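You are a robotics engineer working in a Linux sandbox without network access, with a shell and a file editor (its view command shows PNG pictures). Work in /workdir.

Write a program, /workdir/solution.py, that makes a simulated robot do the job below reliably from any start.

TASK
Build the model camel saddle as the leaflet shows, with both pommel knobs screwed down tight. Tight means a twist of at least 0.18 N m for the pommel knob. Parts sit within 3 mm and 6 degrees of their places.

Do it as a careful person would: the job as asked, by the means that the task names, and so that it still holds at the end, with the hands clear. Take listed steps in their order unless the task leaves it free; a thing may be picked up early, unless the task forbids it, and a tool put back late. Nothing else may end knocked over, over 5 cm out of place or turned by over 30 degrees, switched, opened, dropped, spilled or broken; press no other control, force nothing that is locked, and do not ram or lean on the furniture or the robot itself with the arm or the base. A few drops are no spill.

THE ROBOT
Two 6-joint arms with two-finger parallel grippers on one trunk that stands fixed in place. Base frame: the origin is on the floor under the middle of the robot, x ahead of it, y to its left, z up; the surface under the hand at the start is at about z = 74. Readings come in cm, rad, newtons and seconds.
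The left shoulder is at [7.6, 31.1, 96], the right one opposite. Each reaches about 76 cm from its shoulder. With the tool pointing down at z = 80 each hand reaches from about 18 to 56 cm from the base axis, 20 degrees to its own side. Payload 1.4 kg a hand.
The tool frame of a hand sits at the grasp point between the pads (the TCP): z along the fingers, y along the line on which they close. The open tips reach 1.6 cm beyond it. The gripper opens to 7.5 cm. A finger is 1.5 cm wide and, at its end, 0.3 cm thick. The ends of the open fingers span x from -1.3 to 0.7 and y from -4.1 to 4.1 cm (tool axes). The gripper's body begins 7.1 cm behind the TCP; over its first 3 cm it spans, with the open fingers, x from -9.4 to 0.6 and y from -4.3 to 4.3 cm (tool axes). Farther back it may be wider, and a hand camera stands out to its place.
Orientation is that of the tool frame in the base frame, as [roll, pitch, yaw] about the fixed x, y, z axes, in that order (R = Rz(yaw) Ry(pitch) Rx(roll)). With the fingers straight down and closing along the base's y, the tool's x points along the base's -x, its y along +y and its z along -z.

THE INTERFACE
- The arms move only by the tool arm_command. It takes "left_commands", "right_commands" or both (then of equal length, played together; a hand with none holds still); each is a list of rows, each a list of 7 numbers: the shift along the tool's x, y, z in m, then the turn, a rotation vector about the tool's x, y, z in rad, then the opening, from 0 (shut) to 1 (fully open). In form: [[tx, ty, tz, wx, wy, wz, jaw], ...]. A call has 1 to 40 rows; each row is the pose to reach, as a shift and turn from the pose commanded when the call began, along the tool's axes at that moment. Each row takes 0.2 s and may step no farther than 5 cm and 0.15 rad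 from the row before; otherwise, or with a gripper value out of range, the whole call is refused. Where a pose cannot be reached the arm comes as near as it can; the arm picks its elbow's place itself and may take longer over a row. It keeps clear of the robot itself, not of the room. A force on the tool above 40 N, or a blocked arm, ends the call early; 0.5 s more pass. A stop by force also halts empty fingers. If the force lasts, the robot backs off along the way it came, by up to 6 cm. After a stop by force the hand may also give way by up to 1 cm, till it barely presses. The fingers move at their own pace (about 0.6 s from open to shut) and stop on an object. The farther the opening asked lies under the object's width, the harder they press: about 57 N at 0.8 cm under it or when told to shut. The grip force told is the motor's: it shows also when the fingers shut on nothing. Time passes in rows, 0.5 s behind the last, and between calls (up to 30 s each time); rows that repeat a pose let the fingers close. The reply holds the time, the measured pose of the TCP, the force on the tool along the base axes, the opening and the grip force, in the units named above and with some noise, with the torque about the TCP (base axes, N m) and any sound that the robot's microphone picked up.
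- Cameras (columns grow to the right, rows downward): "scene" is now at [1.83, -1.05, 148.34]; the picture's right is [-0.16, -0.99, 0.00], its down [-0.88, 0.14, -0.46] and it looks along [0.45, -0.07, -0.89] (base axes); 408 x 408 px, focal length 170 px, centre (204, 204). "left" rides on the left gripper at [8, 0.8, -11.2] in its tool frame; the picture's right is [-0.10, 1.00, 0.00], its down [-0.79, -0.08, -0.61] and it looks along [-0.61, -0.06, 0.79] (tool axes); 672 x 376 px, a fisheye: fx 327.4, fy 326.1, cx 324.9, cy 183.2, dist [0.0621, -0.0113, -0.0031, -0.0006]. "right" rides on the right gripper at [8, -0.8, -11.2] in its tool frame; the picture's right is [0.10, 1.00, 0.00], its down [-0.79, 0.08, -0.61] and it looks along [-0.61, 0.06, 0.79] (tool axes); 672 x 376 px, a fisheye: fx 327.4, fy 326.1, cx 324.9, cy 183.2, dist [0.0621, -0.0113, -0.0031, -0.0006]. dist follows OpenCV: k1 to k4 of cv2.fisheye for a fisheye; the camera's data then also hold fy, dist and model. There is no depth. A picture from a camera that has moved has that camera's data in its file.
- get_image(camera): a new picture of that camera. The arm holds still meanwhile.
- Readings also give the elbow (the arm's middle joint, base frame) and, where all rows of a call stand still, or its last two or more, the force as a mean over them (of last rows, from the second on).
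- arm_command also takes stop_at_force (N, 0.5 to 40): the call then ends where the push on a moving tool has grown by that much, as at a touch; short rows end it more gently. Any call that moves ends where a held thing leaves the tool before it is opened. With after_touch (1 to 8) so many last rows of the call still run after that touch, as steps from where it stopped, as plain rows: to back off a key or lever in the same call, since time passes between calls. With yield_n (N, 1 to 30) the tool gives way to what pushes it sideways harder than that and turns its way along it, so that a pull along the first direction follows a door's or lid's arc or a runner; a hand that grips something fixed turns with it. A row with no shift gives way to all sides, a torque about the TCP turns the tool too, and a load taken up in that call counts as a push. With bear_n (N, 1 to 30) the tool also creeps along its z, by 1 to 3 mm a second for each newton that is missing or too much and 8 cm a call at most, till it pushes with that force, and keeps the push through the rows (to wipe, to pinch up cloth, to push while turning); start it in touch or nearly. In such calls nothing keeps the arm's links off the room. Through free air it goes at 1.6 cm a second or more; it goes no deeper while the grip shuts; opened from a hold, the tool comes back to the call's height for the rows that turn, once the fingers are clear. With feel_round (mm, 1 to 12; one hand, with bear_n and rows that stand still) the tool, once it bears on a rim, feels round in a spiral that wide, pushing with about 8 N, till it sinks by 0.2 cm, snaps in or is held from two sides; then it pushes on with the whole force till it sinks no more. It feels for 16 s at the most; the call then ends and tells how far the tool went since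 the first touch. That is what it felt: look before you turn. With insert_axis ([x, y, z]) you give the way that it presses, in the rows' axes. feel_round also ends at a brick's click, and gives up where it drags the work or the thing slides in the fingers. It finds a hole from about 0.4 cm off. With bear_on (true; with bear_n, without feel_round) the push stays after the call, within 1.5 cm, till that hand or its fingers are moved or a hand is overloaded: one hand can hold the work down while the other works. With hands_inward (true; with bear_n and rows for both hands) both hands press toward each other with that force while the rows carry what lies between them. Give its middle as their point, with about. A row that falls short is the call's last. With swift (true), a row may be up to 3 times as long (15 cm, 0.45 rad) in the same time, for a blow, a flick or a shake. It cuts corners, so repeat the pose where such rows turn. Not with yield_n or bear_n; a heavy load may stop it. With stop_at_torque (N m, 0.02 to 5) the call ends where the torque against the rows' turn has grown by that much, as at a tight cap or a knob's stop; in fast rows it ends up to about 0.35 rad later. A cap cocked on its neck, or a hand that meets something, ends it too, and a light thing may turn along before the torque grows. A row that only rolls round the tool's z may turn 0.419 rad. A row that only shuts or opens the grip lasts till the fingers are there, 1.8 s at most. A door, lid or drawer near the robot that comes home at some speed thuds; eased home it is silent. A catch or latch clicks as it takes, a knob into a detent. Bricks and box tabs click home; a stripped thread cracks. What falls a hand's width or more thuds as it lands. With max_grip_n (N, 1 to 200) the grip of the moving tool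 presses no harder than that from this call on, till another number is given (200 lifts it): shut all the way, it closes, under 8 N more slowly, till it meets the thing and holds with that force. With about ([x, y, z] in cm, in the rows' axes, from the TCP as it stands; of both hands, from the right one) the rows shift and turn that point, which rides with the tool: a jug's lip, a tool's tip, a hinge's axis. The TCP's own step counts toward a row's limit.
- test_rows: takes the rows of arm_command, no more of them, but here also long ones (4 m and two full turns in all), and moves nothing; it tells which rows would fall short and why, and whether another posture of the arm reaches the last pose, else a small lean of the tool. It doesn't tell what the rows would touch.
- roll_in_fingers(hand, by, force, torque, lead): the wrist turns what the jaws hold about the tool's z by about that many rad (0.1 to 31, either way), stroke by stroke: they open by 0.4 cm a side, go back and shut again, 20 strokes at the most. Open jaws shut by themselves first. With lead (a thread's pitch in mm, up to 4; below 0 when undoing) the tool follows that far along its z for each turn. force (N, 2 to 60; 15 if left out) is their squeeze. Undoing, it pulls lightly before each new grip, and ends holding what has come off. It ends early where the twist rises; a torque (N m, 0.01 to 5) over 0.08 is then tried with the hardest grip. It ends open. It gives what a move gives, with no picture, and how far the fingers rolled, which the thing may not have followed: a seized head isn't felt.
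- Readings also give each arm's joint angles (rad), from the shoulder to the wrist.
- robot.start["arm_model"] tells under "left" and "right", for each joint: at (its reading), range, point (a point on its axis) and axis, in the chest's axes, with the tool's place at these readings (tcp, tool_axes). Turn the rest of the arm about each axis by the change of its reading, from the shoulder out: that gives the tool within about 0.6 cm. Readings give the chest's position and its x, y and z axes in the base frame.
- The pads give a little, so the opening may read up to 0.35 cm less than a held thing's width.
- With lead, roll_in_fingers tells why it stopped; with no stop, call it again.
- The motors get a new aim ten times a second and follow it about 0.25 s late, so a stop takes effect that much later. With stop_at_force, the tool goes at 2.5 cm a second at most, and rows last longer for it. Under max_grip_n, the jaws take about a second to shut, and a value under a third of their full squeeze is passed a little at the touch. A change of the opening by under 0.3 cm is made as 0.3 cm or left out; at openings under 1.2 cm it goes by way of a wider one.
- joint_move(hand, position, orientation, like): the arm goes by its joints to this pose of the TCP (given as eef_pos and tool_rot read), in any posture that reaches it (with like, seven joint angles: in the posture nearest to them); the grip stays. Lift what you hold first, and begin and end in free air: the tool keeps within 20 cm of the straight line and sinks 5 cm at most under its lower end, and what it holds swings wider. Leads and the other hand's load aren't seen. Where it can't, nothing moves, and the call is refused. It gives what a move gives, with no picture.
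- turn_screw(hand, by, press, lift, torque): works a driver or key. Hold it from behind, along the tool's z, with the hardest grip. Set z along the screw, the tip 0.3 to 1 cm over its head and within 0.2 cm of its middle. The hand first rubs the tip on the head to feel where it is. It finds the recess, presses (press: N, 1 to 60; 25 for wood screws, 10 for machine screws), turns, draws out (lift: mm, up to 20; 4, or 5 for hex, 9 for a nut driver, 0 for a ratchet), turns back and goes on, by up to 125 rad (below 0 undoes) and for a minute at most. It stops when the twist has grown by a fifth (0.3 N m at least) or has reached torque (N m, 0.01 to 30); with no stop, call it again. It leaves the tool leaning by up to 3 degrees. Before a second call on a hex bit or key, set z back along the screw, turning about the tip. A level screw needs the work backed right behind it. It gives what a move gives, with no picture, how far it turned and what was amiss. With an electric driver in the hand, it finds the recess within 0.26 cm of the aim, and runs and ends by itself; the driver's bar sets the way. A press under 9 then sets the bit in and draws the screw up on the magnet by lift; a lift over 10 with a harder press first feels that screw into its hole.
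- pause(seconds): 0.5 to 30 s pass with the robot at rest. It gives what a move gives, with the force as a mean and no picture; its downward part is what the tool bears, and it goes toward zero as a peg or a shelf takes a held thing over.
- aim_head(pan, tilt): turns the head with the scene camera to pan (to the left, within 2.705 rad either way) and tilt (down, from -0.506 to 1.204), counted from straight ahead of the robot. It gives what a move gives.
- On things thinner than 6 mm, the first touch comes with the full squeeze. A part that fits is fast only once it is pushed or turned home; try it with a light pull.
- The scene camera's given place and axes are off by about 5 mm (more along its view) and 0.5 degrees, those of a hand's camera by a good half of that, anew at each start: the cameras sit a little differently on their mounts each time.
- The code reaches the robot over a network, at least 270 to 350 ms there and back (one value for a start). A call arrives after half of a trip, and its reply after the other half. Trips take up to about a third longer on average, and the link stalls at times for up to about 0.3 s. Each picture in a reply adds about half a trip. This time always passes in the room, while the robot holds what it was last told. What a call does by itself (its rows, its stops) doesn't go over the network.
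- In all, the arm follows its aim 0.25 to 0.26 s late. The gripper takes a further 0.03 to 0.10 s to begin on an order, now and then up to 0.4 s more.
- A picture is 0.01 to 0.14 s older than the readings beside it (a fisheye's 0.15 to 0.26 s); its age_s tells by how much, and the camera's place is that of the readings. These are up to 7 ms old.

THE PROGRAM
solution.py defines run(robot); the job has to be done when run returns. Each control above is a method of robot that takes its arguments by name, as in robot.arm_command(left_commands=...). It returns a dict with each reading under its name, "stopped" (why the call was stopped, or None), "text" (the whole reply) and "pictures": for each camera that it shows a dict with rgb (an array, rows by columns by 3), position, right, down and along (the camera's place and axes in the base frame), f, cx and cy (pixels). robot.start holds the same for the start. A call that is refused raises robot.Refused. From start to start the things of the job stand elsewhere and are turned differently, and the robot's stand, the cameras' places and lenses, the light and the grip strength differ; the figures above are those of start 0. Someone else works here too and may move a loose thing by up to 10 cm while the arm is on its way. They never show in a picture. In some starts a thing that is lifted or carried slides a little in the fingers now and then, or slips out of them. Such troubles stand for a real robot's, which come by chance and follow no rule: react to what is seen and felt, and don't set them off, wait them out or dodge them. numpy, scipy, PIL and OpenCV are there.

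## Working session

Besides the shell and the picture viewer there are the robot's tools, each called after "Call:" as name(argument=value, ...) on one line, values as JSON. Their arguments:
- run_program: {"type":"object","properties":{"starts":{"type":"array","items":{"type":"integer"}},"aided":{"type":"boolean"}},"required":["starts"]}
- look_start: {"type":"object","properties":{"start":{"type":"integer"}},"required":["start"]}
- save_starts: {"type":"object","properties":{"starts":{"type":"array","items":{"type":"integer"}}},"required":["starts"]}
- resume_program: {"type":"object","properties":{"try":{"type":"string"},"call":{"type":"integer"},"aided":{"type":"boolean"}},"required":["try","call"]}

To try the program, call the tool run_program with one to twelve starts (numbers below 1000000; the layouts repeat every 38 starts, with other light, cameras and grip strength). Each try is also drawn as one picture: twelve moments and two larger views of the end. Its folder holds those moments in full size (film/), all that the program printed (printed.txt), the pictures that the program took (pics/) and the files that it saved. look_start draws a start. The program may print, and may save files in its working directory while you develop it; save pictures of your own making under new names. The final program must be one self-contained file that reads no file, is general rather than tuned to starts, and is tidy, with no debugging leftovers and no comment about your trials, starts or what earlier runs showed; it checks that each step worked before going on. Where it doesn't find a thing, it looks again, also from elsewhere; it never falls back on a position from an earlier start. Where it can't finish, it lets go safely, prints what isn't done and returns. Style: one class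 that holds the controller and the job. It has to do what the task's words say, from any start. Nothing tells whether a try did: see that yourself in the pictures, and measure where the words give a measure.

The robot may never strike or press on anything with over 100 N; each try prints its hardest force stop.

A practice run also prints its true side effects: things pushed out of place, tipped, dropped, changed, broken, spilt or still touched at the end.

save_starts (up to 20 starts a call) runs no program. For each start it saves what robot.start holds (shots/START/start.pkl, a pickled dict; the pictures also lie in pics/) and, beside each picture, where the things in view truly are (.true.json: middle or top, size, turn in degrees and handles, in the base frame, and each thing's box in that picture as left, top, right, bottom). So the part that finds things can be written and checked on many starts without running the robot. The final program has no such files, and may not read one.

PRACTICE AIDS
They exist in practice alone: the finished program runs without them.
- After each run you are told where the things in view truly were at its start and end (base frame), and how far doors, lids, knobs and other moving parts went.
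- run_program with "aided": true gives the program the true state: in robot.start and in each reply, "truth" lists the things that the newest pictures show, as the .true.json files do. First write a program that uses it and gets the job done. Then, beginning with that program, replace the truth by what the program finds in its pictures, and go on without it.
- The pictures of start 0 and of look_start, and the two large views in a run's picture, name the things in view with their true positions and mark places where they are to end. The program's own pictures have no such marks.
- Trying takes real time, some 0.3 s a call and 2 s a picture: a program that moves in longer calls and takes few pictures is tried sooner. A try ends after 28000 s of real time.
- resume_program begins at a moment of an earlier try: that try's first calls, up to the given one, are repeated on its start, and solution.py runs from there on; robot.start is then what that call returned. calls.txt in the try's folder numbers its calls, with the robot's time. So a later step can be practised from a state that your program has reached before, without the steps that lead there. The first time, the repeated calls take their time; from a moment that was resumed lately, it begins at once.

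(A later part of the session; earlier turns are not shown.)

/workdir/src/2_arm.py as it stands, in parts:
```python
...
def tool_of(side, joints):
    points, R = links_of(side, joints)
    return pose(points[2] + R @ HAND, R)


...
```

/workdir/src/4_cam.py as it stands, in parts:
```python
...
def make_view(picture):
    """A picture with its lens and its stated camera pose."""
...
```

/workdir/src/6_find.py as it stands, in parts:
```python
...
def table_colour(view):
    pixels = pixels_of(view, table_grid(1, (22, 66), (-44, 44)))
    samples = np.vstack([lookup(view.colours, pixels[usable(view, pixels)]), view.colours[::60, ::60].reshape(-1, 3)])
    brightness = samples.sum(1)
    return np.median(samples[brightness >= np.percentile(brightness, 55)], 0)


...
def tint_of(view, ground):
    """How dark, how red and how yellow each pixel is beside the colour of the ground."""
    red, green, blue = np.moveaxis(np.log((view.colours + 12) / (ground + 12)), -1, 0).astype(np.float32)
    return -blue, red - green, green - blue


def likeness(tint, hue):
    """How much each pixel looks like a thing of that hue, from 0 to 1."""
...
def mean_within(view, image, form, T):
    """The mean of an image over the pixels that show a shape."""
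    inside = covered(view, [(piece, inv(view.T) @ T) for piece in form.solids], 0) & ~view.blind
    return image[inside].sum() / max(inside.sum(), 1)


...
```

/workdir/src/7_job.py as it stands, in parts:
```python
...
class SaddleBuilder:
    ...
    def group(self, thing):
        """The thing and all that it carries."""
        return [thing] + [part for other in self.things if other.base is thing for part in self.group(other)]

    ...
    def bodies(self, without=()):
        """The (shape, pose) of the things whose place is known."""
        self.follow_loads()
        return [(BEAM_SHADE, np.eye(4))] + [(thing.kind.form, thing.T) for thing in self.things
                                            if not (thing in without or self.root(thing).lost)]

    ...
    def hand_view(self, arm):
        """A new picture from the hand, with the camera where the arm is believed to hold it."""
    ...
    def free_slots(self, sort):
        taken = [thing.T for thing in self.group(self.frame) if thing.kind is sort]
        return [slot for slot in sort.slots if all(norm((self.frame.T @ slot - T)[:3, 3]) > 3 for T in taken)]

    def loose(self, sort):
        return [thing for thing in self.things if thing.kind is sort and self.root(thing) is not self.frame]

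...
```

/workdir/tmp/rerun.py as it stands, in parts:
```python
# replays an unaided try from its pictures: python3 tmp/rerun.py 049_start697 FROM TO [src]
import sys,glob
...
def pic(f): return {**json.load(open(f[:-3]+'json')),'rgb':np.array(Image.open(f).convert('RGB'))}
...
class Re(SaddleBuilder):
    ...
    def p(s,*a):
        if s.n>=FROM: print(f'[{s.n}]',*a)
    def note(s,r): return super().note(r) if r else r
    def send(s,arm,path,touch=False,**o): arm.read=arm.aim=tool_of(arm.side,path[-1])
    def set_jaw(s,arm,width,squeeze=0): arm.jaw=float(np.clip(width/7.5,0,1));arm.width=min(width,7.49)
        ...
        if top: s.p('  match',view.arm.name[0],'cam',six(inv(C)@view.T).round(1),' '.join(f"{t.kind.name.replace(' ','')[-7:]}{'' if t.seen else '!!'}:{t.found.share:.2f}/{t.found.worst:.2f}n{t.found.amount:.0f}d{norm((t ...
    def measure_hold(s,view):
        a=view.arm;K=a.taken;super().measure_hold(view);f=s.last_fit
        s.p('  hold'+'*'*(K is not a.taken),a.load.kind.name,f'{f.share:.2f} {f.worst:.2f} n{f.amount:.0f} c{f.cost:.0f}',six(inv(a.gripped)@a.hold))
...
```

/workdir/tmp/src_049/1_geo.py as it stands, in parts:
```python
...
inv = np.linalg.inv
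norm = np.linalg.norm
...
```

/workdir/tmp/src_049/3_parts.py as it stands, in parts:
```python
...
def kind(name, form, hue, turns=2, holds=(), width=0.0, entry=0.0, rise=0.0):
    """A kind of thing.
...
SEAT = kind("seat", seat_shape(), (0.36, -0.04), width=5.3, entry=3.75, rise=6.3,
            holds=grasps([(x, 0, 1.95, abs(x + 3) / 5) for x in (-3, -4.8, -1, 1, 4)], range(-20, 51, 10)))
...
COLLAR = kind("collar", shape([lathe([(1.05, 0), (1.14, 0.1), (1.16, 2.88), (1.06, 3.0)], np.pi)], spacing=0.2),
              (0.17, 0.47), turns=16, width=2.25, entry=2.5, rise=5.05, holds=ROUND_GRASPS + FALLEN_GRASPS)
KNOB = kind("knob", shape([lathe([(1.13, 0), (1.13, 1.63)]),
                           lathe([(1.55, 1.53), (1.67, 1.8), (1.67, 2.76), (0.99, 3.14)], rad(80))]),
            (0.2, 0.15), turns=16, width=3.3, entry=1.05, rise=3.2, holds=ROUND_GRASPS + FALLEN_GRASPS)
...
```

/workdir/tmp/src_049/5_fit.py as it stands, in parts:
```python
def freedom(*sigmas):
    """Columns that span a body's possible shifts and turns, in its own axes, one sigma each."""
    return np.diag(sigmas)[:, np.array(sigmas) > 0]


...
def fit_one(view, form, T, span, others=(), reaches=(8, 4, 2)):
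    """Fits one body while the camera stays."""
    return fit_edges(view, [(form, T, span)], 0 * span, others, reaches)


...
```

```bash
cd /workdir && ls runs/052_start730/pics | grep png | wc -l; ls runs/052_start730/pics | grep png | sort -n | awk -F_ '$1>=345 && $1<=460' | tr '\n' ' '; cat tmp/around.py; cat tmp/dev.py | head -30; cat src/3_parts.py
```

```text
232
351_right.png 353_right.png 355_right.png 357_right.png 359_right.png 361_right.png 365_right.png 368_right.png 373_left.png 379_right.png 381_right.png 387_left.png 393_right.png 397_left.png 402_right.png 409_left.png 413_left.png 417_left.png 421_right.png 424_right.png 427_right.png 429_right.png 431_right.png 433_right.png 435_right.png 438_right.png 441_right.png 443_right.png 445_right.png 447_right.png 449_right.png 451_right.png 453_right.png 456_right.png import glob,sys,numpy as np
from PIL import Image
sys.path.insert(0,'tmp')
from sheet import sheet
def info(d):
    F=sorted((int(f.split('/')[-1].split('_')[0]),f) for f in glob.glob(d+'/pics/*.png') if '/000_' not in f)
    C=[l.split() for l in open(d+'/calls.txt')]
    G=[int(c[0]) for c in C if c[-1]=='get_image']
    lone=[int(c[0]) for i,c in enumerate(C[:-1]) if c[-1]=='pause' and C[i-1][-1]!='pause' and C[i+1][-1]!='pause']
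    return [max(n for g,(n,f) in zip(G,F) if g<x) for x in lone]
for a in sys.argv[1:]: print(a,'last picture before each trouble:',info('runs/'+a))
import pickle,sys,time,json
from PIL import Image
import glob
for f in sorted(glob.glob('/workdir/src/[1-7]_*.py')): exec(compile(open(f).read(),f,'exec'))
sys.path.insert(0,'/workdir/tmp')
from sheet import sheet
np.set_printoptions(precision=2,suppress=True,linewidth=200)
def load(run):
    import glob
    return pickle.load(open(glob.glob(f'/workdir/runs/{run}*')[0]+'/log.pkl','rb'))
def overlay(view,bodies,scale=2,crop=None,others=(),pad=20):
    im=cv2.resize(view.rgb,None,fx=scale,fy=scale,interpolation=cv2.INTER_CUBIC);allp=[]
    for i,(f,T) in enumerate(bodies):
        e=visible_edges(view,f,T,[b for j,b in enumerate(bodies) if j!=i]+list(others),most=5000)
        for p,s in zip(e.pixels,e.sign):
            q=(p+.5)*scale-.5
            cv2.circle(im,(int(q[0]*16),int(q[1]*16)),14,(0,255,0) if s else (0,200,255),-1,cv2.LINE_AA,4)
        allp.append(e.pixels)
    im=Image.fromarray(im)
    if crop:
        a=np.vstack(allp)
        if len(a):
            c=(a.min(0)+a.max(0))/2*scale; im=im.crop((int(c[0]-crop[0]/2),int(c[1]-crop[1]/2),int(c[0]-crop[0]/2)+crop[0],int(c[1]-crop[1]/2)+crop[1]))
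    return im.rotate(180) if view.bend is not None else im
def truthT(t): return pose([t['centre'][0],t['centre'][1],t['foot_top_z'][0]],rz(rad(t['yaw'])))
def toolT(rd,h): return pose(rd[h+'_eef_pos'],Rotation.from_euler('xyz',rd[h+'_tool_rot']).as_matrix())
def zoom(view,u0,v0,w,h,scale):
    # crop of the raw (unrotated) picture with a pixel grid
    im=cv2.resize(view.rgb[v0:v0+h,u0:u0+w],None,fx=scale,fy=scale,interpolation=cv2.INTER_CUBIC)
    im=(255*(im/255.)**.7).astype(np.uint8)
# ---------------------------------------------------------------- the things

DIAMOND = 2.635


def frame_shape():
    rails = [box([0, 6 * s, 1.2], [24.98, 3.26, 2.4], 0.2) for s in BOTH]
    bars = [box([11 * s, 0, 0.7], [1.85, 10, 1.4], 0.15) for s in BOTH]
    mortises = [edge for i in BOTH for j in BOTH for x, length, width in ((8.8, 1.38, 1.8), (5.0, 1.74, 1.0))
                for edge in rim_of_hole(rectangle(i * x, j * 6.0, 2.4, length, width))]
    return shape(rails + bars, mortises)


def lattice_shape():
    bars = [box([0, 0, 6.69], [13.58, 1.28, 1.14]), box([0, 0, 1.9], [13.54, 1.28, 0.8])]
    sticks = [rod([3.05 * s - 2.42 * t, 0, 2.35], [3.05 * s + 2.42 * t, 0, 6.17], 0.31) for s in BOTH for t in BOTH]
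    return shape(bars + sticks, hidden=[box([5 * s, 0, 0.75], [1.6, 0.9, 1.5]) for s in BOTH])


def arch_shape():
    outlines = ([(4.84, 1.5), (7.16, 1.5), (7.16, 6.73), (4.84, 6.46), (4.84, 5.96)],
                [(4.84, 5.96), (7.16, 6.73), (2.6, 11.28), (0, 11.28), (0, 9.0)])
    legs = [solid([(0.865 * t, s * y, z) for y, z in outline for t in BOTH]) for outline in outlines for s in BOTH]
    post = [lathe([(0.78, 11.2), (0.78, 15.0)]), lathe([(0.3, 14.9), (0.3, 16.35), (0.18, 16.55)])]
    return shape(legs + post, hidden=[box([0, 6 * s, 0.75], [1.3, 1.75, 1.5]) for s in BOTH])


def seat_shape():
    half = [(10.78, 0), (10.78, 1.69), (9.78, 2.69), (8.8, 2.69), (7.8, 2.69), (6.8, 2.69), (6.8, 0)]
    outer = half + [(x, -y) for x, y in half[5:0:-1]]
    inner = ring(0.93, 0, (8.8, 0), 12)[:, :2]
    ends = [solid([(s * x, y, z) for x, y in (outer[k - 1], outer[k], inner[k - 1], inner[k]) for z in (0, 1.14)])
            for k in range(12) for s in BOTH]
    diamond = np.array([[1, 0, 0], [0, 0.92, 0], [-1, 0, 0], [0, -0.92, 0]])
    pattern = [edge for x in DIAMOND * np.arange(-2, 3) for loop in (0.71 * diamond, 1.29 * diamond[::-1])
               for edge in rim_of_hole(loop + [x, 0, 2.7])]
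    return shape(ends + [box([0, 0, 0.57], [13.6, 5.38, 1.14]), box([0, 0, 1.65], [13.03, 5.13, 2], 0.45)], pattern)


def grasps(spots, pitches, yaws=(0,), leans=(0,)):
    """(cost, tool on taking, tool when holding) in the thing's axes, for spots (x, y, z, cost) and angles in degrees.

    The pitch is forward, about the closing line. A lean is sideways: the thing follows it once it is lifted.
    """
    return [(spot[3] + abs(pitch) / 100 + (pitch / 50) ** 2 + abs(yaw) / 80 + abs(lean) / 10,
             *(pose(spot[:3], rx(rad(angle)) @ rz(rad(yaw)) @ ry(-rad(pitch)) @ DOWN) for angle in (lean, 0)))
            for spot, pitch, yaw, lean in product(spots, pitches, yaws, leans)]


def kind(name, form, hue, turns=2, holds=(), width=0.0, entry=0.0, rise=0.0):
    """A kind of thing.

    `hue`: how red and how yellow it is (None for white); `turns`: the count of its poses that look alike;
    `width`: the jaws' opening on it; `entry`: the depth of its fit; `rise`: the height it is fitted from.
    """
    opening = min(width + 2.4, FULL_OPENING)
    turns = np.array([pose(R=rz(2 * np.pi * i / turns)) for i in range(turns)])
    holds = sorted(holds, key=lambda hold: hold[0])
    takes, gives = (np.array([turns @ hold[i] for hold in holds]) for i in (1, 2))
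    return Record(name=name, form=form, hue=hue, turns=turns, round=len(turns) > 2, entry=entry, rise=rise,
                  costs=np.array([hold[0] for hold in holds]), takes=takes, gives=gives,
                  awkward=np.zeros(gives.shape[:2]), slots=[], falls=[],
                  width=width, opening=opening, hand=hand_solids(opening))


def on_end(sort, T):
    """Whether a thing at this pose looks alike from all sides."""
    return sort.round and abs(T[2, 2]) > 0.9


FRAME = kind("frame", frame_shape(), (0.27, 0.09), width=3.2,
             holds=grasps([(x, 6 * s, 2.0, abs(x) / 8) for x in (0, -3, 3, -6) for s in BOTH], (-20, 0, 20, 35, 45)))
LATTICE = kind("side lattice", lattice_shape(), (0.22, 0.08), width=1.22, entry=1.5, rise=3.6,
               holds=grasps([(x, 0, 6.7, abs(x + 1.5) / 5) for x in (-1.5, 0, -3.5, -5.3, 2)], range(-20, 61, 10))
               + grasps([(-1.5, 0, 6.7, 1.2), (-5.3, 0, 6.7, 1.6)], (0, 20, 40), leans=(-22, -15, -8, 8, 15, 22)))
ARCH = kind("arch", arch_shape(), (0.2, 0.3), width=1.56, entry=1.5, rise=3.6,
            holds=grasps([(0, 0, 13.4, 0)], (-15, 0, 15, 30, 45, 55, 63, 70, 77), (0, -30, 30, -55, 55))
            + grasps([(-0.8, 0, 13.7, 2)], (50, 58, 75, 90, 105)))
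SEAT = kind("seat", seat_shape(), (0.36, -0.04), width=5.3, entry=3.75, rise=6.3,
            holds=grasps([(x, 0, 1.95, abs(x + 3) / 5) for x in (-3, -4.8, -1, 1, 4)], range(-20, 51, 10)))
ROUND_GRASPS = (grasps([(0, 0, 2.3, 0)], (-35, -20, 0, 15, 30, 45, 55)) + grasps([(0, 0, 3.1, 1)], (-20, 0))
                + grasps([(-0.8, 0, 3.0, 1)], (46, 49, 53, 58)))
FALLEN_GRASPS = (grasps([(0.8, 0, 2.9, 4)], (-41, -37)) + grasps([(-0.7, 0, 2.3, 2)], (72, 90, 115))
                 + grasps([(0.7, 0, 1.2, 0)], (-128,)))
COLLAR = kind("collar", shape([lathe([(1.05, 0), (1.14, 0.1), (1.16, 2.88), (1.06, 3.0)], np.pi)], spacing=0.2),
              (0.17, 0.47), turns=16, width=2.25, entry=2.5, rise=5.05, holds=ROUND_GRASPS + FALLEN_GRASPS)
KNOB = kind("knob", shape([lathe([(1.13, 0), (1.13, 1.63)]),
                           lathe([(1.55, 1.53), (1.67, 1.8), (1.67, 2.76), (0.99, 3.14)], rad(80))]),
            (0.2, 0.15), turns=16, width=3.3, entry=1.05, rise=3.2, holds=ROUND_GRASPS + FALLEN_GRASPS)
ARCH_RACK = kind("arch rack", shape([box([0, 0, 1.32], [11, 15.92, 2.64], 0.16)]), (0.07, -0.04))
LATTICE_RACK = kind("lattice rack", shape([box([0, 0, 1.28], [14.94, 9.96, 2.56])]), (0.07, -0.04))
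LEAFLET = kind("leaflet", shape([solid([(21.05 * s, y + t, z) for s in BOTH for t in (0, 0.3)
                                        for y, z in ((-9.5, 0.5), (5.25, 26.55))])], spacing=0.7), None, turns=1)
LEAFLET.form.dark = False
FLAT = (LATTICE, ARCH)
UPRIGHT = KNOB.gives[0, 0]
HOOKS = np.array([half_turn @ pose([8.8 * i - 0.15, 3.85 * j, 1.9], DOWN)
                  for half_turn, i, j in product(SEAT.turns, BOTH, BOTH)])

# Costs of fitting, by grasp and turn: a hand that is pitched far or faces outward looks over the frame.
SEAT.awkward += 50 * np.maximum(-SEAT.gives[..., 2, 0] - 0.2, 0) ** 2
ARCH.awkward += 6 * np.maximum(ARCH.gives[..., 0, 2] / ARCH.gives[..., 2, 2] - 0.3, 0)
ARCH.awkward[(ARCH.awkward > 1.3) | (ARCH.gives[..., 2, 2] > -0.5)] = np.inf
ARCH.awkward += 50 * np.maximum(ARCH.gives[..., 2, 2] + 0.85, 0) ** 2
# A camera that does not stand out beyond a lattice's end sees only its upper bar.
LATTICE.awkward += 0.4 * np.clip(9.3 - np.abs(LATTICE.gives[..., 0, :] @ [8, 0, -11.2, 1]), 0, 3)

# How round parts may lie after a fall: on their side or, a knob, on its head.
COLLAR.falls = [pose([-1.5, 0, 1.15], ry(rad(90)))]
KNOB.falls = [pose([-1.5, 0, 1.07], ry(rad(72))), pose([-1.5, 0, 1.67], ry(rad(90))), pose([0, 0, 3.14], ry(np.pi))]

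# How flat parts may roughly stand, lean or lie after a fall, on the table or on something: (lift, tilt).
LATTICE.falls = [pose(lift * UP, R) for lift, R in ((0.5, rx(0)), (2.2, rx(0)), (1.3, ry(0.22)), (2.2, rx(0.5)),
                                                    (0.5, rx(1.1)), (2.5, rx(1.1)), (0.8, rx(1.57)), (3, rx(1.57)),
                                                    (3, rx(2)))]
ARCH.falls = [pose(lift * UP, R) for lift, R in ((0.5, ry(0)), (2.2, ry(0)), (1.5, rx(0.18)), (2, ry(0.4)),
                                                 (2, ry(0.8)), (0.6, ry(1.2)), (3, ry(1.3)), (0.9, ry(1.57)),
                                                 (3.3, ry(1.7)))]

# Where parts stand in the axes of what carries them.
RACKS = [(ARCH_RACK, ARCH, [pose([3.2 * s, 0, 1.1]) for s in BOTH]),
         (LATTICE_RACK, LATTICE, [pose([0, 3.0 * s, 1.1]) for s in BOTH])]
KNOB_SEAT = 16.4
LATTICE.slots = [pose([0, 6 * s, 0.9]) for s in BOTH]
ARCH.slots = [half_turn @ pose([-8.8, 0, 0.9]) for half_turn in ARCH.turns]
SEAT.slots = [pose([0, 0, 12.2])]
COLLAR.slots = [pose([8.8 * s, 0, 13.4]) for s in BOTH]
KNOB.slots = [pose([8.8 * s, 0, KNOB_SEAT]) for s in BOTH]
STEPS = (LATTICE, ARCH, SEAT, COLLAR, KNOB)
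```

```bash
cd /workdir && python3 - <<'E'
s=open('tmp/rerun.py').read()
s=s.replace("    def send(s,arm,path,touch=False,**o): arm.read=arm.aim=tool_of(arm.side,path[-1])",
"""    slipped=False
    def send(s,arm,path,touch=False,**o):
        if s.n==365 and not s.slipped:
            s.slipped=True
            r=make_view(pic(s.queue[0][1])).T@inv(s.M[arm.name]);arm.read=arm.aim=r;arm.width=0
            print('slip at',r[:3,3]);raise RuntimeError('slip')
        arm.read=arm.aim=tool_of(arm.side,path[-1])
    def spot_seated(s,view,thing):
        span, others = freedom(0.1, 0.1, 0.1, 0.01, 0.01, 0.01), s.bodies([thing])
        alike = likeness(tint_of(view, table_colour(view)), thing.kind.hue)
        for slot in s.free_slots(thing.kind):
            fit = fit_one(view, thing.kind.form, s.frame.T @ slot, span, others)
            s.p('  seated?',f'{fit.share:.2f} {fit.worst:.2f} n{fit.amount:.0f} c{fit.cost:.1f} col {mean_within(view,alike,thing.kind.form,fit.poses[0]):.2f}')
        super().spot_seated(view,thing);s.p('   -> lost',thing.lost)
    def spot(s,view,thing,radius):
        super().spot(view,thing,radius);s.p('  spot',thing.kind.name,thing.lost,thing.T[:3,3])""")
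open('tmp/rerun730.py','w').write(s)
E
time python3 tmp/rerun730.py 052_start730 345 456 2>&1 | cut -c1-260
```

```text
[37] off [3.04 0.28 0.17] 0.16
[43] off [-4.49  1.92  0.09] 1.07
[50] off [ -7.58 -13.54  -0.14] 0.45
[54] off [5.92 4.43 0.1 ] 0.17
[54] PICK right frame [40.09  3.08]
[89] PICK right side lattice [ 42.68 -27.04]
[110] off [-1.44 -2.54  0.01] 0.01
[131] PICK right side lattice [ 48.47 -28.08]
[172] PICK left arch [47.51 31.16]
[198] off [-6.12  3.47  0.04] 0.01
[216] PICK left arch [49.38 25.01]
[255] PICK right seat [ 30.35 -23.77]
[284] off [-13.33   4.01  -0.33] 0.01
[302] PICK left collar [34.25 27.31]
[325] off [-2.97 -5.09  0.2 ] 3.13
[343] PICK right collar [19.36 18.1 ]
[351]   match r cam [-0.1  0.   0.2  0.1  0.  -0.1] frame:0.77/0.71n771d0.0 knob:0.80/0.72n12d0.1
[353]   match r cam [-0.   0.   0.   0.1 -0.  -0. ] frame:0.78/0.72n452d0.0
[355]   match r cam [-0.  -0.   0.   0.  -0.  -0.1] frame:0.82/0.76n345d0.0
[357]   match r cam [-0.   0.   0.   0.1 -0.   0. ] frame:0.83/0.78n306d0.0
[359]   match r cam [-0.  0.  0.  0. -0. -0.] frame:0.82/0.76n208d0.0
[361]   match r cam [-0.  0.  0.  0. -0. -0.] frame:0.82/0.78n158d0.0
[365]   hold collar 0.00 0.00 n0 c0 [0. 0. 0. 0. 0. 0.]
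slip at [22.68 12.59 94.59]
trouble: slip
[368]   match r cam [ 0.1 -0.1 -0.   0.1  0.1 -0.2] frame:0.73/0.73n986d0.1
[368]   seated? 0.22 0.11 n25 c0.6 col 0.29
[368]    -> lost 14.0
[368]   spot collar 14.0 [23.27 13.26 74.  ]
[373] off [10.58 10.18 -0.05] 0.42
[373]   match l cam [ 0.1 -0.1  0.1 -0.3  0.1 -0.3] frame:0.75/0.71n714d0.0 rchrack:0.93/0.92n71d0.0 icerack:0.87/0.86n62d0.3 knob:0.91/0.87n14d0.0 knob:0.90/0.87n15d0.0
[373]   seated? 0.13 0.09 n14 c0.1 col 0.22
[373]    -> lost 14.0
[373]   spot collar 14.0 [23.27 13.26 74.  ]
[379] off [1.36 6.46 0.11] 0.25
[379]   match r cam [-0.1 -0.1  0.  -0.  -0.  -0.3] frame:0.77/0.74n346d0.1 rchrack:0.90/0.88n55d0.0
[379]   seated? 0.00 0.00 n0 c0.0 col 0.00
[379]    -> lost 14.0
[379]   spot collar 14.0 [23.27 13.26 74.  ]
trouble: not found: collar
[381]   match r cam [ 0. -0.  0. -0. -0. -0.] frame:0.77/0.74n346d0.0 rchrack:0.90/0.88n55d0.0
[381]   seated? 0.00 0.00 n0 c0.0 col 0.00
[381]    -> lost inf
[381]   spot collar inf [23.27 13.26 74.  ]
[387] off [  0.44 -10.92  -0.09] 0.19
[387]   match l cam [ 0.  -0.1  0.  -0.1 -0.1 -0.2] frame:0.82/0.80n180d0.0 rchrack:0.65/0.54n77d0.0 icerack:0.81/0.78n47d0.0 knob:0.93/0.90n19d0.0
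[387]   seated? 0.00 0.00 n0 c0.0 col 0.00
[387]    -> lost inf
[387]   spot collar inf [23.27 13.26 74.  ]
[393] off [-3.86  1.78 -0.19] 0.18
[393]   match r cam [ 0.1 -0.1  0.  -0.1 -0.1 -0.1] frame:0.81/0.79n498d0.0 icerack:0.86/0.84n58d0.1 knob:0.92/0.91n23d0.0
[393]   seated? 0.46 0.28 n15 c0.2 col 0.24
[393]    -> lost inf
[393]   spot collar inf [23.27 13.26 74.  ]
[397] off [-3.66 15.03 -0.16] 0.36
[397]   match l cam [ 0.2 -0.  -0.   0.3 -0.3 -0.3] frame:0.74/0.73n566d0.1 rchrack:0.92/0.91n71d0.0 knob:0.92/0.89n12d0.0
[397]   seated? 0.00 0.00 n0 c0.0 col 0.00
[397]    -> lost inf
[397]   spot collar inf [23.27 13.26 74.  ]
[402] off [ 2.43 16.34  0.56] 0.29
[402]   match r cam [ 0.   0.2  0.   0.1  0.  -0.1] frame:0.75/0.74n379d0.0 rchrack:0.93/0.90n43d0.0 knob:0.88/0.83n31d0.1
[402]   seated? 0.00 0.00 n0 c0.0 col 0.00
[402]    -> lost inf
[402]   spot collar inf [23.27 13.26 74.  ]
[409] off [-1.45 -6.11 -0.06] 0.59
[409]   match l cam [-0.  -0.   0.  -0.  -0.  -0.1] rchrack:0.81/0.74n47d0.0
[409]   seated? 0.00 0.00 n0 c0.0 col 0.00
[409]    -> lost inf
[409]   spot collar inf [23.27 13.26 74.  ]
[413] off [  5.37 -32.12  -0.14] 1.24
[413]   match l cam [-0.1 -0.   0.1  0.1 -0.  -0.1] frame:0.83/0.81n41d0.0 icerack:0.86/0.83n120d0.1 knob:0.91/0.88n17d0.0 knob:0.89/0.84n20d0.0
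[413]   seated? 0.31 0.11 n9 c0.3 col 0.24
[413]    -> lost inf
[413]   spot collar inf [23.27 13.26 74.  ]
[417] off [ 0.84  2.78 -0.05] 0.05
[417]   match l cam [-0.  -0.1  0.2 -0.3 -0.2  0.1] frame:0.74/0.73n865d0.0 icerack:0.84/0.82n42d0.0 knob:0.93/0.91n16d0.0
[417]   seated? 0.33 0.23 n11 c0.1 col 0.31
[417]    -> lost inf
[417]   spot collar inf [23.27 13.26 74.  ]
[421] off [-11.22   1.15  -0.42] 0.6
[421]   match r cam [-0.   0.1 -0.   0.1 -0.1 -0.1] frame:0.77/0.73n583d0.1 icerack:0.85/0.84n127d0.1 knob:0.92/0.91n28d0.0 knob:0.89/0.87n25d0.0
[421]   seated? 0.56 0.47 n17 c0.1 col 0.24
[421]    -> lost 0.0
[421] PICK right knob [ 52.87 -43.29]
[424]   match r cam [-0.   0.1  0.1 -0.1  0.1  0.1] frame:0.79/0.73n147d0.1 icerack:0.84/0.69n59d0.0 knob:0.78/0.69n42d0.1 knob:0.89/0.86n35d0.1
[427]   match r cam [-0.  -0.1 -0.   0.   0.   0.2] frame:0.82/0.72n109d0.0 icerack:0.80/0.67n73d0.1 knob:0.81/0.76n51d0.0 knob:0.87/0.80n24d0.0
[429]   match r cam [0.  0.  0.  0.1 0.  0. ] frame:0.83/0.73n102d0.0 icerack:0.83/0.73n75d0.0 knob:0.80/0.77n51d0.0 knob:0.87/0.83n21d0.0
[431]   match r cam [-0.   0.   0.   0.   0.1  0. ] frame:0.86/0.74n76d0.0 icerack:0.85/0.77n76d0.0 knob:0.80/0.77n52d0.0 knob:0.97/0.96n11d0.0
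[433]   match r cam [-0.   0.   0.   0.   0.1 -0. ] frame:0.89/0.75n75d0.0 icerack:0.87/0.79n75d0.0 knob:0.84/0.81n52d0.0
[435]   match r cam [-0.  0.  0.  0.  0.  0.] frame:0.89/0.73n66d0.0 icerack:0.88/0.82n76d0.0 knob:0.84/0.83n52d0.0
[438]   hold knob 0.81 0.79 n30 c0 [-0.01 -0.01  0.05  0.    0.    0.  ]
[441]   match r cam [-0.2  0.   0.   0.3  0.3  0.3] frame:0.83/0.79n473d0.1
[441]   hold knob 0.79 0.75 n20 c0 [-0.01 -0.01  0.04  0.    0.    0.  ]
[443]   match r cam [-0.1  0.   0.1  0.   0.2 -0. ] frame:0.79/0.77n484d0.0
[443]   hold knob 0.73 0.67 n20 c0 [-0.01 -0.01  0.05  0.    0.    0.  ]
[445]   match r cam [-0.   0.  -0.   0.   0.  -0.1] frame:0.79/0.78n488d0.0
[445]   hold knob 0.75 0.70 n20 c0 [-0.01 -0.01  0.05  0.    0.    0.  ]
[447]   match r cam [-0. -0. -0. -0.  0. -0.] frame:0.79/0.78n497d0.0
[447]   hold knob 0.74 0.71 n20 c0 [-0.01 -0.01  0.05  0.    0.01  0.  ]
[449]   match r cam [ 0. -0.  0.  0.  0. -0.] frame:0.79/0.78n497d0.0
[449]   hold knob 0.75 0.72 n20 c0 [-0.01 -0.01  0.05 -0.   -0.    0.  ]
[451]   match r cam [-0.  0.  0.  0.  0.  0.] frame:0.77/0.76n501d0.0
[451]   hold knob 0.72 0.67 n21 c0 [-0.01 -0.01  0.05  0.    0.    0.  ]
[453]   match r cam [ 0.  -0.  -0.   0.   0.   0.1] frame:0.78/0.77n498d0.0
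[456]   match r cam [ 0. -0. -0. -0. -0.  0.] frame:0.79/0.78n501d0.0
real	1m11.233s
user	1m15.223s
sys	0m1.627s
```

```bash
cd /workdir; ls shots | sort -n | tail -8 | tr '\n' ' '; cat tmp/simall.sh; cat tmp/sim.py | head -70; grep -n "BEAM" src/[1-4]_*.py; grep -n "HAND_MARKS" src/*.py
```

```text
39 43 51 61 72 81 697 730 export OMP_NUM_THREADS=1 OPENBLAS_NUM_THREADS=1
python3 tmp/${3:-sim}.py "list($1)[::2]" $2 > tmp/o1.txt 2>&1 &
python3 tmp/${3:-sim}.py "list($1)[1::2]" $2 > tmp/o2.txt 2>&1; wait; sort -s -n tmp/o1.txt tmp/o2.txt | grep -v "^   *[~^a-z]"
exec(open('/workdir/tmp/dev.py').read())
import io,contextlib,traceback
LAY=pickle.load(open('/workdir/tmp/layouts.pkl','rb'))
START=pickle.load(open('/workdir/shots/0/start.pkl','rb'))
class Fake:
    class Refused(Exception): pass
    start=START
    def pause(s,**k): return None
class Sim(SaddleBuilder):
    def __init__(s,n,seed=0,push=None):
        super().__init__(Fake()); L=LAY[n]; s.out=[]; s.rng=np.random.default_rng(seed+100*n); s.push=push; s.views_n=[]
        lf=L['leaflet'] if L['leaflet'] is not None else pose([74,-2,TABLE],rz(rad(-90)))
        T={k:list(v) for k,v in L['T'].items()}; T['leaflet']=[lf]
        if len(T['collar'])<2: T['collar'].append(pose([35,42,TABLE]))
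        for t in s.things:
            if not t.base: s.shift(t,T[t.kind.name].pop()); t.lost=0.
        top=np.vstack([apply(lf,[[x,y,0] for x in (-52,52) for y in (-52,11)])]+[apply(t.T,ring(5,0)) for t in s.things if not t.base and t.kind is not LEAFLET])
        s.table=solid(np.vstack([top-99*UP,top+99*UP]))
        for a in s.arms:
            a.read=a.aim=tool_of(a.side,PARKED*[a.side,1,1,1,1,1]); a.calibrated=True
            a.errors=ERROR_SIGMA*s.rng.normal(size=len(ERROR_SIGMA))*(seed>0); a.errors[-6:]=0
    def note(s,r): return super().note(r) if r else r
    def send(s,arm,path,touch=False,**o):
        q=np.array(path)
        if np.minimum(q-LOWEST,HIGHEST-q).min()<-.03: s.out.append('LIMIT%.2f'%np.minimum(q-LOWEST,HIGHEST-q).min())
        arm.read=arm.aim=tool_of(arm.side,path[-1])
    def set_jaw(s,arm,width): arm.jaw=float(np.clip(width/7.5,0,1)); arm.width=width
    def shut_on(s,arm,t,lean=0): arm.jaw=0; arm.width=t.kind.width
    def draw_out(s,seat):
        s.out.append('HOOK'); super().draw_out(seat); seat.lost=0.; a=[a for a in s.arms if not s.parked(a)][0]
        seat.T=pose([1.7,0,0])@seat.T@pose(R=rz(-.38*np.sign(a.read[1,3]-seat.T[1,3])))
    def hand_view(s,arm):
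        v=Record(**vars(arm.lens)); v.T=s.tool(arm)@arm.mount; v.arm=arm; v.blind=None; return v
    def match(s,view,things,search=0):
        for t in things: t.seen=None
    def look(s,arm,thing,search=0,strict=0):
        v=s.hand_view(arm); v.seen=True
        for t in s.standing(): t.seen=None
        return v
    def come_down(s,arm,thing,goal,heights,*a):
        s.glide(arm,raised(goal(),heights[-1])); v=s.hand_view(arm); v.blind=hidden_by_hand(v,arm.mount,arm.width); G=s.group(s.root(thing))
        n=sum(visible_edges(v,p.kind.form,p.T,s.bodies([p])).weight.sum() for p in G)
        if n<(16 if s.root(thing).kind.round else 80): s.out.append(f'VIEW{n:.0f}')
        return True
    def measure_hold(s,v): pass
    def check_seat(s,v,t): pass
    def screw(s,arm,knob,take):
        s.out[-1]+=f's{s.sweeps(arm,knob.T@take)[1].max():.1f}'; knob.tight=True; s.set_jaw(arm,5.7); s.move(arm,raised(s.tool(arm),PICK_RISE))
    def pick(s,plan,slot=None,errand=None):
        p=-np.degrees(np.arcsin(plan.hold[2,0]));ln=np.degrees(gap(plan.take,plan.hold)[1])
        s.out.append(f"{'' if errand is None else '>'}{plan.thing.kind.name.split()[-1][0].upper()}{plan.arm.name[0]}{round(p)}{f'~{ln:.0f}' if ln>1 else ''}"+(f"({errand[0,3]:.0f},{errand[1,3]:.0f},{np.degrees(heading(errand))%180:.0f})" if errand is not None else '')+(f'c{plan.cost:.1f}' if plan.cost>2.5 else ''))
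        super().pick(plan,slot,errand)
    def approach(s,arm,thing,goal):
        if s.push and s.push(s,s.root(thing),arm):
            s.push=None; t=s.root(thing); cloud=s.cloud(s.group(t)+[arm.load])
            for _ in range(200):
                T=pose(rz(s.rng.uniform(0,7))@[9,0,0])@t.T@pose(R=rz(s.rng.normal(0,.2)))
                if depth_in(t.kind.form.hull,apply(inv(T),cloud)).max()<-1.5 and depth_in(s.table,apply(T,t.kind.form.hull.corners)).min()>0: break
            s.shift(t,T); s.out.append(f'[push {t.kind.name.split()[-1]} {T[0,3]:.0f},{T[1,3]:.0f}]'); raise RuntimeError('pushed')
        return super().approach(arm,thing,goal)
    def attempt(s,action,*a):
        if action==s.retreat: return super().attempt(action,*a)
        def g(*a):
            try: action(*a)
            except RuntimeError as x:
                if str(x)!='pushed': s.out.append('!'+str(x)[:34].replace(' ','_')+'@'+'<'.join(f.name for f in traceback.extract_tb(x.__traceback__)[::-1][1:3]))
                if s.troubles>=2 and str(x)!='pushed': s.troubles=99
                raise
        return super().attempt(g,*a)
def trial(n,seed=0,push=None):
src/2_arm.py:64:BEAM_FRONT, BEAM_TOP = 16.1, 85.4
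src/2_arm.py:65:BEAM = shape([box([BEAM_FRONT - 4, 0, BEAM_TOP - 3], [8, 88, 6])]
src/2_arm.py:67:BEAM_SHADE = shape([box([BEAM_FRONT - 13.5, 0, BEAM_TOP - 2.5], [30, 88, 6])], spacing=5)
src/4_cam.py:130:    pieces = [(piece, np.eye(4)) for piece in BEAM.solids]
src/2_arm.py:68:HAND_MARKS = np.array([[x, y * s, z] for s in BOTH for x, y, z in
src/7_job.py:535:        x, z = (low[..., axis, :3] @ HAND_MARKS.T + low[..., axis, 3:] for axis in (0, 2))
```

Call:
save_starts(starts=[709,711,714,716,721,725,726,729])

```text
shots/709: start.pkl, pics/000_scene.true.json, pics/000_right.true.json, pics/000_left.true.json
shots/711: start.pkl, pics/000_scene.true.json, pics/000_right.true.json, pics/000_left.true.json
shots/714: start.pkl, pics/000_scene.true.json, pics/000_right.true.json, pics/000_left.true.json
shots/716: start.pkl, pics/000_scene.true.json, pics/000_right.true.json, pics/000_left.true.json
shots/721: start.pkl, pics/000_scene.true.json, pics/000_right.true.json, pics/000_left.true.json
shots/725: start.pkl, pics/000_scene.true.json, pics/000_right.true.json, pics/000_left.true.json
shots/726: start.pkl, pics/000_scene.true.json, pics/000_right.true.json, pics/000_left.true.json
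shots/729: start.pkl, pics/000_scene.true.json, pics/000_right.true.json, pics/000_left.true.json
```

```bash
cd /workdir && sed -n 60,72p src/2_arm.py; time bash tmp/simall.sh "range(38)" 0 > tmp/sim_before.txt; cut -c1-200 tmp/sim_before.txt
```

```text
PALM = box([-4.2, 0, -8.6], [10.8, 9.0, 3.2])
HAND_BODY = [PALM, box([-4.4, 0, -16], [7.4, 7.4, 12]),
             solid([(x, 2.3 * s, z) for s in BOTH
                    for x, z in ((10.6, -14), (10, -11.3), (7.2, -9.4), (-1, -10), (-1, -17))])]
BEAM_FRONT, BEAM_TOP = 16.1, 85.4
BEAM = shape([box([BEAM_FRONT - 4, 0, BEAM_TOP - 3], [8, 88, 6])]
             + [rod([6, 30 * s, 85], [6, 30 * s, 99], 6.5) for s in BOTH], spacing=0.5)
BEAM_SHADE = shape([box([BEAM_FRONT - 13.5, 0, BEAM_TOP - 2.5], [30, 88, 6])], spacing=5)
HAND_MARKS = np.array([[x, y * s, z] for s in BOTH for x, y, z in
                       ((10.4, 2.3, -11.5), (0.9, 5.95, -5), (0.9, 5.95, -7.1), (-9.4, 5.95, -6), (0.65, 4, 1.5))])


def finger_poses(width):
Still running in the background as job /tmp/bash_jobs.1000/2f145bff0491 (pid 15405).
```

```bash
cd /workdir; sort -s -n tmp/o1.txt tmp/o2.txt | cut -c1-180; nproc; uptime
```

```text
 0 ok 24s >Fl0(34,3,90) Lr0 Lr10 Al0 Al15 Sr10 Cl0 Cl15 Kr0s4.1 >Kr30(48,4,68) Kl0s4.1
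 1 ok 29s Lr0 Lr0 Al0 Al15 Sr10 Cl0 Cl15 Kr0s4.1 >Kr0(28,-12,135) Kl0s1.2
 2 ok 29s Lr10 Ll30 Al15 Al15 Sl0 Cl0 Cl15 >Kr0(36,-4,22) Kl0s4.0 >Kr45(36,-4,0) Kl0s4.2
 3 ok 21s >Fr0(29,3,90) Lr0 Lr0 Al0 Al15 Sr0 Cl0 Cl15 Kr0s4.1 >Kr0(28,-16,67) Kl0s4.1
 4 ok 38s >Cl0(32,28,0) >Fl0(29,0,90) Lr0 Lr0 Al0 Al15 Sr0 Cl0 Cl15 Kr0s4.2 >Kr30(44,8,135) Kl0s4.2
 5 ok 117s >Sr-10(48,-44,0) >Kr0(28,-20,0) >Fr35(34,-6,135) Lr0 Lr0 >Al63(44,12,90)c3.2 Al0 >Al77(48,8,45)c3.9 Ar30 Sr0 Cl0 Cr0 Kr0s4.1 Kr0s4.1
 6 ok 27s >Fl0(34,21,120) Ll30 Lr30 Al0 Al0 >Sr0(32,-16,135) Sl10 Cl0 Cl0 Kl0s4.1 >Kl-20(24,4,90) Kl0s4.3
 7 ok 24s >Fl0(34,9,60) Lr10 Lr10 Al0 Al0 Sl0 Cl0 VIEW0 Cl-20 Kr0s4.1 >Kr55(24,-8,90)c2.8 Kl0s4.1
 8 ok 29s >Fl0(34,0,120) Lr0 Lr0 Al0 Al15 Sr0 Cl0 Cr0c3.2 VIEW0 Kr0s4.1 >Kr0(24,-12,68) Kl0s4.1
 9 ok 29s >Fl0(36,21,90) Lr30 Lr50 Al0 Al15 >Sr0(36,-8,90) Sl0 Cl0 Cl0 Kl0s4.1 >Kr0(36,-4,68) Kl0s4.1
10 ok 24s >Fr0(29,0,90) Lr0 Lr40 Al0 Al15 Sr0 Cl0 Cl15 Kr0s4.2 >Kr45(44,4,0) Kl0s4.2
11 ok 18s >Fl0(32,9,75) Lr0 Lr10 Al0 Al0 Sr10 Cl0 Cl0 Kl0s4.2 Kr0s4.1
12 ok 40s >Sr10(52,-36,0) >Fl0(32,3,105) Lr0 Lr0 Al0 Al15 Sr10 Cl0 Cl15 Kr0s4.1 >Kr30(48,4,90) Kl0s4.2
13 ok 31s >Fl0(36,3,105) Ll60 Ll60 Al0 Al15 Sr20c3.6 Cl0 Cl15 Kl0s4.1 Kr0s1.4
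14 ok 31s HOOK Ll10 Lr20 Al0 Al0 Sl-20c3.5 Cl0 Cl0 >Kr0(24,-12,158) Kl0s1.6 >Kr45(24,-8,45) Kl0s4.1
15 ok 27s >Fl0(39,6,60) Lr10 Lr10 Al0 Al0 Sr10 Cl0 Cl-20 Kr0s1.9 Kl0c3.2s1.5
16 ok 24s >Fl0(29,9,90) Lr0 Lr10 Al0 Al0 Sr10 Cl0 Cl0 Kl0s4.1 Kr0s4.1
17 ok 25s >Fl0(29,15,90) Lr10 Lr30 Al0 Al0 Sl10 Cl0 Cl0 VIEW0 Kl0s4.1 >Kr30(44,8,0) Kl0s4.2
18 ok 41s >Sr0(44,-28,135) >Cl0(36,28,135) >Fl0(36,3,90) Lr0 Lr30 Al15 Al15 Sr10 Cl0 Cl15 Kr0s4.1 >Kl55(48,20,45)c2.5 Kl0s4.1
19 ok 38s >Cr-20(24,-12,22) VIEW6 >Fl0(32,6,90) Lr0 Lr10 Al0 Al15 Sr10 Cr0 Cl0 Kr0s4.1 >Kr-20(32,-12,113) Kl0s4.2
20 ok 40s >Sl0(36,44,45) >Fl0(34,-6,90) Lr0 Lr0 Al0 Al30 Sl10 Cr0 Cl0 Kr0s4.1 >Kr30(48,4,113) Kl0s4.1
21 ok 27s >Fl0(34,21,60) Lr30 Lr30 Al0 Al0 Sl0 Cl-20 Cl-20 >Kr0(36,-4,90) Kl0s4.1 >Kr0(36,-4,135) Kl0s4.1
22 ok 25s >Fl0(29,-0,90) Lr20 Lr20~15c3.3 Al0 Al15 Sr0 Cl0 Cl15 Kr0s4.2 >Kr30(44,8,113) Kl0s4.2
23 ok 24s >Fl0(29,3,90) Lr0 Lr0 Al0 Al15 Sr10 Cl15 Cl-35 Kr0s4.1 >Kr30(44,8,0) Kl0s4.1
24 ok 22s >Cl-20(48,44,0) >Fl0(34,18,165) Ll10 Lr0 Al0 Al0 Sl0 Cl0 Cl15 >Kr0(28,-8,112) Kl0s4.1 >Kr30(32,4,45) Kl0s4.3
25 ok 29s >Sr-10(44,-44,0) >Fr0(29,-9,90) Lr0 Lr10 Al0 Al30 Sr0 Cl0 Cl30 Kr0s4.1 Kr0s4.1
26 ok 38s >Cr0(36,-16,158) >Fl0(34,6,75) Lr0 Lr20 Al0 Al15 Sl10 Cl0 Cr0 Kr0s4.1 >Kr30(28,-12,68) Kl0s4.1
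27 ok 26s Ll20 Ll30 Al-15 Al15 >Sr0(24,-12,90) Sl0 Cl15 Cl0 Kl0s4.1 >Kl30(52,12,113) Kl0s4.2
28 ok 30s >Sr0(48,-20,135) >Fl0(32,6,90) Lr0 Ll40 Al15 Al15 Sr10 Cl0 Cl15 Kr0s4.1 Kl0s4.2
29 ok 22s >Fr0(29,9,90) Lr0 Lr10 Al0 Al0 Sr10 Cl0 Cl15 Kr0s4.1 >Kr15(24,-12,158) Kl0s4.1
30 ok 35s >Cr0(36,-20,90) >Fl0(29,3,90) Lr0 Lr0 Al0 Al15 Sr10 Cl0 Cr0 Kr0s4.1 >Kr49(48,12,68)c9.1 Kl0s4.1
31 ok 45s >Kr0(44,-16,135) >Cl0(32,40,0) >Fl0(36,3,90) Lr30 Lr50 Al0 Al15 Sr10 Cl0 Cl30 Kr0s4.1 >Kl30(52,16,90) Kl0s4.1
32 ok 85s >Sr0(52,-32,0) >Kr0(36,-28,0) >Kr0(36,-20,23) >Fl20(42,0,90) Lr0~15c2.9 Lr20~22c4.6 Al15 Al30 Sr10 Cl15 Cl30 Kr0c3.2s1.2 >Kr30(36,20,45) Kl0c3.2s1.2
33 ok 30s >Fl0(32,6,75) Lr0 Lr20 Al0 Al15 Sr10 Cl0 Cl-20 Kr0s4.1 >Kr45(48,12,90) Kl0s4.2
2
 09:08:30 up 1 day,  2:05,  0 users,  load average: 2.01, 1.77, 1.06
```

```bash
cd /workdir && kill -- -$(cat /tmp/bash_jobs.1000/2f145bff0491/pid) 2>/dev/null; sort -s -n tmp/o1.txt tmp/o2.txt > tmp/sim_before.txt; python3 - <<'E'
import glob
d='runs/052_start730'
F=sorted((int(f.split('/')[-1].split('_')[0]),f) for f in glob.glob(d+'/pics/*.png') if '/000_' not in f)
C=[l.split() for l in open(d+'/calls.txt')]
G=[int(c[0]) for c in C if c[-1]=='get_image']
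for g,(n,f) in zip(G,F):
    if 340<n<372: print(g,f)
g=[g for g,(n,f) in zip(G,F) if n==365][0]
for c in C[g-8:g+6]: print(c)
E
cmp solution.py tmp/solution_052.py && cat > solution.py <<'E'
import numpy as np
from scipy.spatial.transform import Rotation


def run(robot):
    s = robot.start
    print(s["right_eef_pos"], s["right_tool_rot"], s["right_width"], s["right_grip_force"], s["right_contact_force"])
    R = Rotation.from_euler("xyz", s["right_tool_rot"]).as_matrix()
    for _ in range(3):
        rows = [[*(R.T @ np.array([0.002, 0, 0.005]) * i), 0, 0, 0, 0] for i in range(1, 7)]
        r = robot.arm_command(right_commands=rows)
        p = robot.get_image(camera="right")
        print(r["right_eef_pos"], r["right_width"], r["stopped"], [t for t in p.get("truth", []) if "collar" in str(t)])
E
```

```text
302 runs/052_start730/pics/343_left.png
309 runs/052_start730/pics/351_right.png
311 runs/052_start730/pics/353_right.png
313 runs/052_start730/pics/355_right.png
315 runs/052_start730/pics/357_right.png
317 runs/052_start730/pics/359_right.png
319 runs/052_start730/pics/361_right.png
322 runs/052_start730/pics/365_right.png
325 runs/052_start730/pics/368_right.png
['315', '595.2', 's', 'get_image']
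['316', '597.6', 's', 'arm_command']
['317', '597.9', 's', 'get_image']
['318', '600.2', 's', 'arm_command']
['319', '600.5', 's', 'get_image']
['320', '602.4', 's', 'arm_command']
['321', '605.1', 's', 'arm_command']
['322', '605.4', 's', 'get_image']
['323', '608.3', 's', 'arm_command']
['324', '610.1', 's', 'pause']
['325', '610.4', 's', 'get_image']
['326', '616.1', 's', 'arm_command']
['327', '620.1', 's', 'arm_command']
['328', '621.5', 's', 'arm_command']
```

```bash
cd /workdir && python3 - <<'E'
s=open('tmp/rerun.py').read()
s=s.replace("    def measure_hold(s,view):","""    def hand_view(s,arm):
        if getattr(s,'pv',None) is not None: s.colour(s.pv)
        s.pv=super().hand_view(arm);s.pn=s.n;s.pg=s.group(s.frame);s.po=s.bodies();return s.pv
    def colour(s,view):
        if s.loose(SEAT) or len(s.pg)!=len(s.group(s.frame)): return
        alike=likeness(tint_of(view,table_colour(view)),COLLAR.hue)
        for slot in COLLAR.slots:
            T=s.frame.T@slot
            there=[t for t in s.pg if t.kind is COLLAR and norm((t.T-T)[:3,3])<2]
            others=[(f,U) for f,U in s.po if not (there and f is COLLAR.form and norm((U-T)[:3,3])<1)]
            if any(f is COLLAR.form and norm((U-T)[:3,3])<6 for f,U in others): continue
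            fit=fit_one(view,COLLAR.form,T,freedom(0.1,0.1,0.1,0.01,0.01,0.01),others)
            if fit.amount>15: print('COL',s.pn,int(bool(there)),f'{fit.share:.2f} {fit.worst:.2f} {fit.amount:.0f} {mean_within(view,alike,COLLAR.form,fit.poses[0]):.2f}',int(any(f is KNOB.form and norm((U-T)[:3,3])<9 for f,U in others)),flush=True)
    def screw(s,*a): raise Stop
    def measure_hold(s,view):""")
open('tmp/recol.py','w').write(s)
E
export OMP_NUM_THREADS=1 OPENBLAS_NUM_THREADS=1
( for r in 051_start709 051_start711 051_start714 051_start716; do timeout 130 python3 tmp/recol.py $r 9999 9999 > tmp/col_$r.txt 2>&1; done ) &
( for r in 052_start721 052_start725 052_start726 052_start729; do timeout 130 python3 tmp/recol.py $r 9999 9999 > tmp/col_$r.txt 2>&1; done ); wait
python3 - <<'E'
import glob,numpy as np
for f in sorted(glob.glob('tmp/col_05*.txt')):
    A=np.array([[float(x) for x in l.split()[1:]] for l in open(f) if l.startswith('COL')])
    if not len(A): print(f,'none');continue
    A=A[A[:,6]==0]
    for k in (1,0):
        B=A[A[:,1]==k]
        if len(B): print(f[-16:-4],k,len(B),'share',B[:,2].min(),B[:,2].max(),'col',B[:,5].min(),np.median(B[:,5]).round(2),B[:,5].max())
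E
```

```text
tmp/col_051_start709.txt none
051_start711 1 5 share 0.28 0.8 col 0.25 0.46 0.52
051_start711 0 3 share 0.26 0.36 col 0.2 0.33 0.38
051_start714 1 8 share 0.64 0.89 col 0.45 0.52 0.55
051_start714 0 3 share 0.03 0.47 col 0.17 0.24 0.26
tmp/col_051_start716.txt none
tmp/col_052_start721.txt none
tmp/col_052_start725.txt none
052_start726 1 14 share 0.62 0.92 col 0.38 0.58 0.6
052_start726 0 3 share 0.08 0.35 col 0.24 0.29 0.3
052_start729 1 10 share 0.69 0.94 col 0.31 0.56 0.57
052_start729 0 2 share 0.05 0.21 col 0.23 0.24 0.26
```

Call:
resume_program(try="052_start730", call=322, aided=true)

```text
start 730: the program ran to its end; ended at 613 s after 6 calls; force stops 0; side effects: none; picture: runs/055_start730/film.png
truly, at the start (base frame, cm): saddle frame middle [39.6, 2.9, 75.2], turned 158.0 degrees; saddle arch middle [47.0, 31.0, 83.3], turned -73.0 degrees; side lattice middle [42.2, -27.2, 78.7], turned -99.0 degrees; pommel collar middle [18.8, 17.9, 75.5], turned 37.0 degrees; saddle arch middle [48.9, 24.9, 83.3], turned -73.0 degrees; side lattice middle [48.1, -28.2, 78.7], turned -99.0 degrees; pommel collar middle [33.8, 27.1, 75.5], turned 60.0 degrees; saddle seat middle [29.9, -24.0, 75.3], turned 118.0 degrees; pommel knob middle [58.0, -32.2, 75.5], turned -157.0 degrees; pommel knob middle [52.4, -43.4, 75.5], turned 22.0 degrees; arch rack middle [47.9, 27.9, 75.3], turned -73.0 degrees; lattice rack middle [45.1, -27.7, 75.3], turned -99.0 degrees; leaflet middle [69.3, -4.2, 87.3], turned -90.0 degrees
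truly, at the end (base frame, cm): saddle frame middle [33.6, 2.8, 75.2], turned -120.0 degrees; saddle arch middle [37.9, 10.5, 83.1], turned 60.0 degrees; side lattice middle [28.3, 5.8, 78.6], turned -119.0 degrees; pommel collar middle [19.3, 30.8, 75.2], turned 6.0 degrees; saddle arch middle [29.3, -4.9, 83.2], turned -120.0 degrees; side lattice middle [38.8, -0.2, 78.6], turned -120.0 degrees; pommel collar middle [38.0, 10.5, 88.9], turned 121.0 degrees; saddle seat middle [33.6, 2.8, 87.6], turned -119.0 degrees; pommel knob middle [58.0, -32.2, 75.5], turned -157.0 degrees; pommel knob middle [52.4, -43.4, 75.5], turned 22.0 degrees; arch rack middle [47.9, 27.9, 75.3], turned -73.0 degrees
[18.93, 18.0, 80.11] [-3.141, 0.003, -3.14] 2.21 52.6 [-0.3, 1.5, -1.0]
[20.13, 18.31, 84.04] 2.21 None [{'name': 'pommel collar', 'centre': [19.8, 18.4, 82.1], 'size': [2.3, 2.3, 3.0], 'yaw': 37.0, 'tilt': 1, 'foot_top_z': [80.6, 83.7]}, {'name': 'pommel collar', 'centre': [38.0, 10.5, 88.9], 'size': [2.3, 2.3, 3.0], 'yaw': 121.0, 'tilt': 0, 'foot_top_z': [87.4, 90.4]}]
[21.12, 17.87, 86.39] 0.0 stopped in row 6 (right hand): the held thing left the tool; the commanded pose is now the measured one [{'name': 'pommel collar', 'centre': [19.3, 30.8, 75.2], 'size': [2.3, 2.3, 3.0], 'yaw': 6.0, 'tilt': 90, 'foot_top_z': [73.7, 76.7]}, {'name': 'pommel collar', 'centre': [38.0, 10.5, 88.9], 'size': [2.3, 2.3, 3.0], 'yaw': 121.0, 'tilt': 0, 'foot_top_z': [87.4, 90.4]}]
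[21.23, 17.81, 86.77] 0.0 None [{'name': 'pommel collar', 'centre': [19.3, 30.8, 75.2], 'size': [2.3, 2.3, 3.0], 'yaw': 6.0, 'tilt': 90, 'foot_top_z': [73.7, 76.7]}, {'name': 'pommel collar', 'centre': [38.0, 10.5, 88.9], 'size': [2.3, 2.3, 3.0], 'yaw': 121.0, 'tilt': 0, 'foot_top_z': [87.4, 90.4]}]
```

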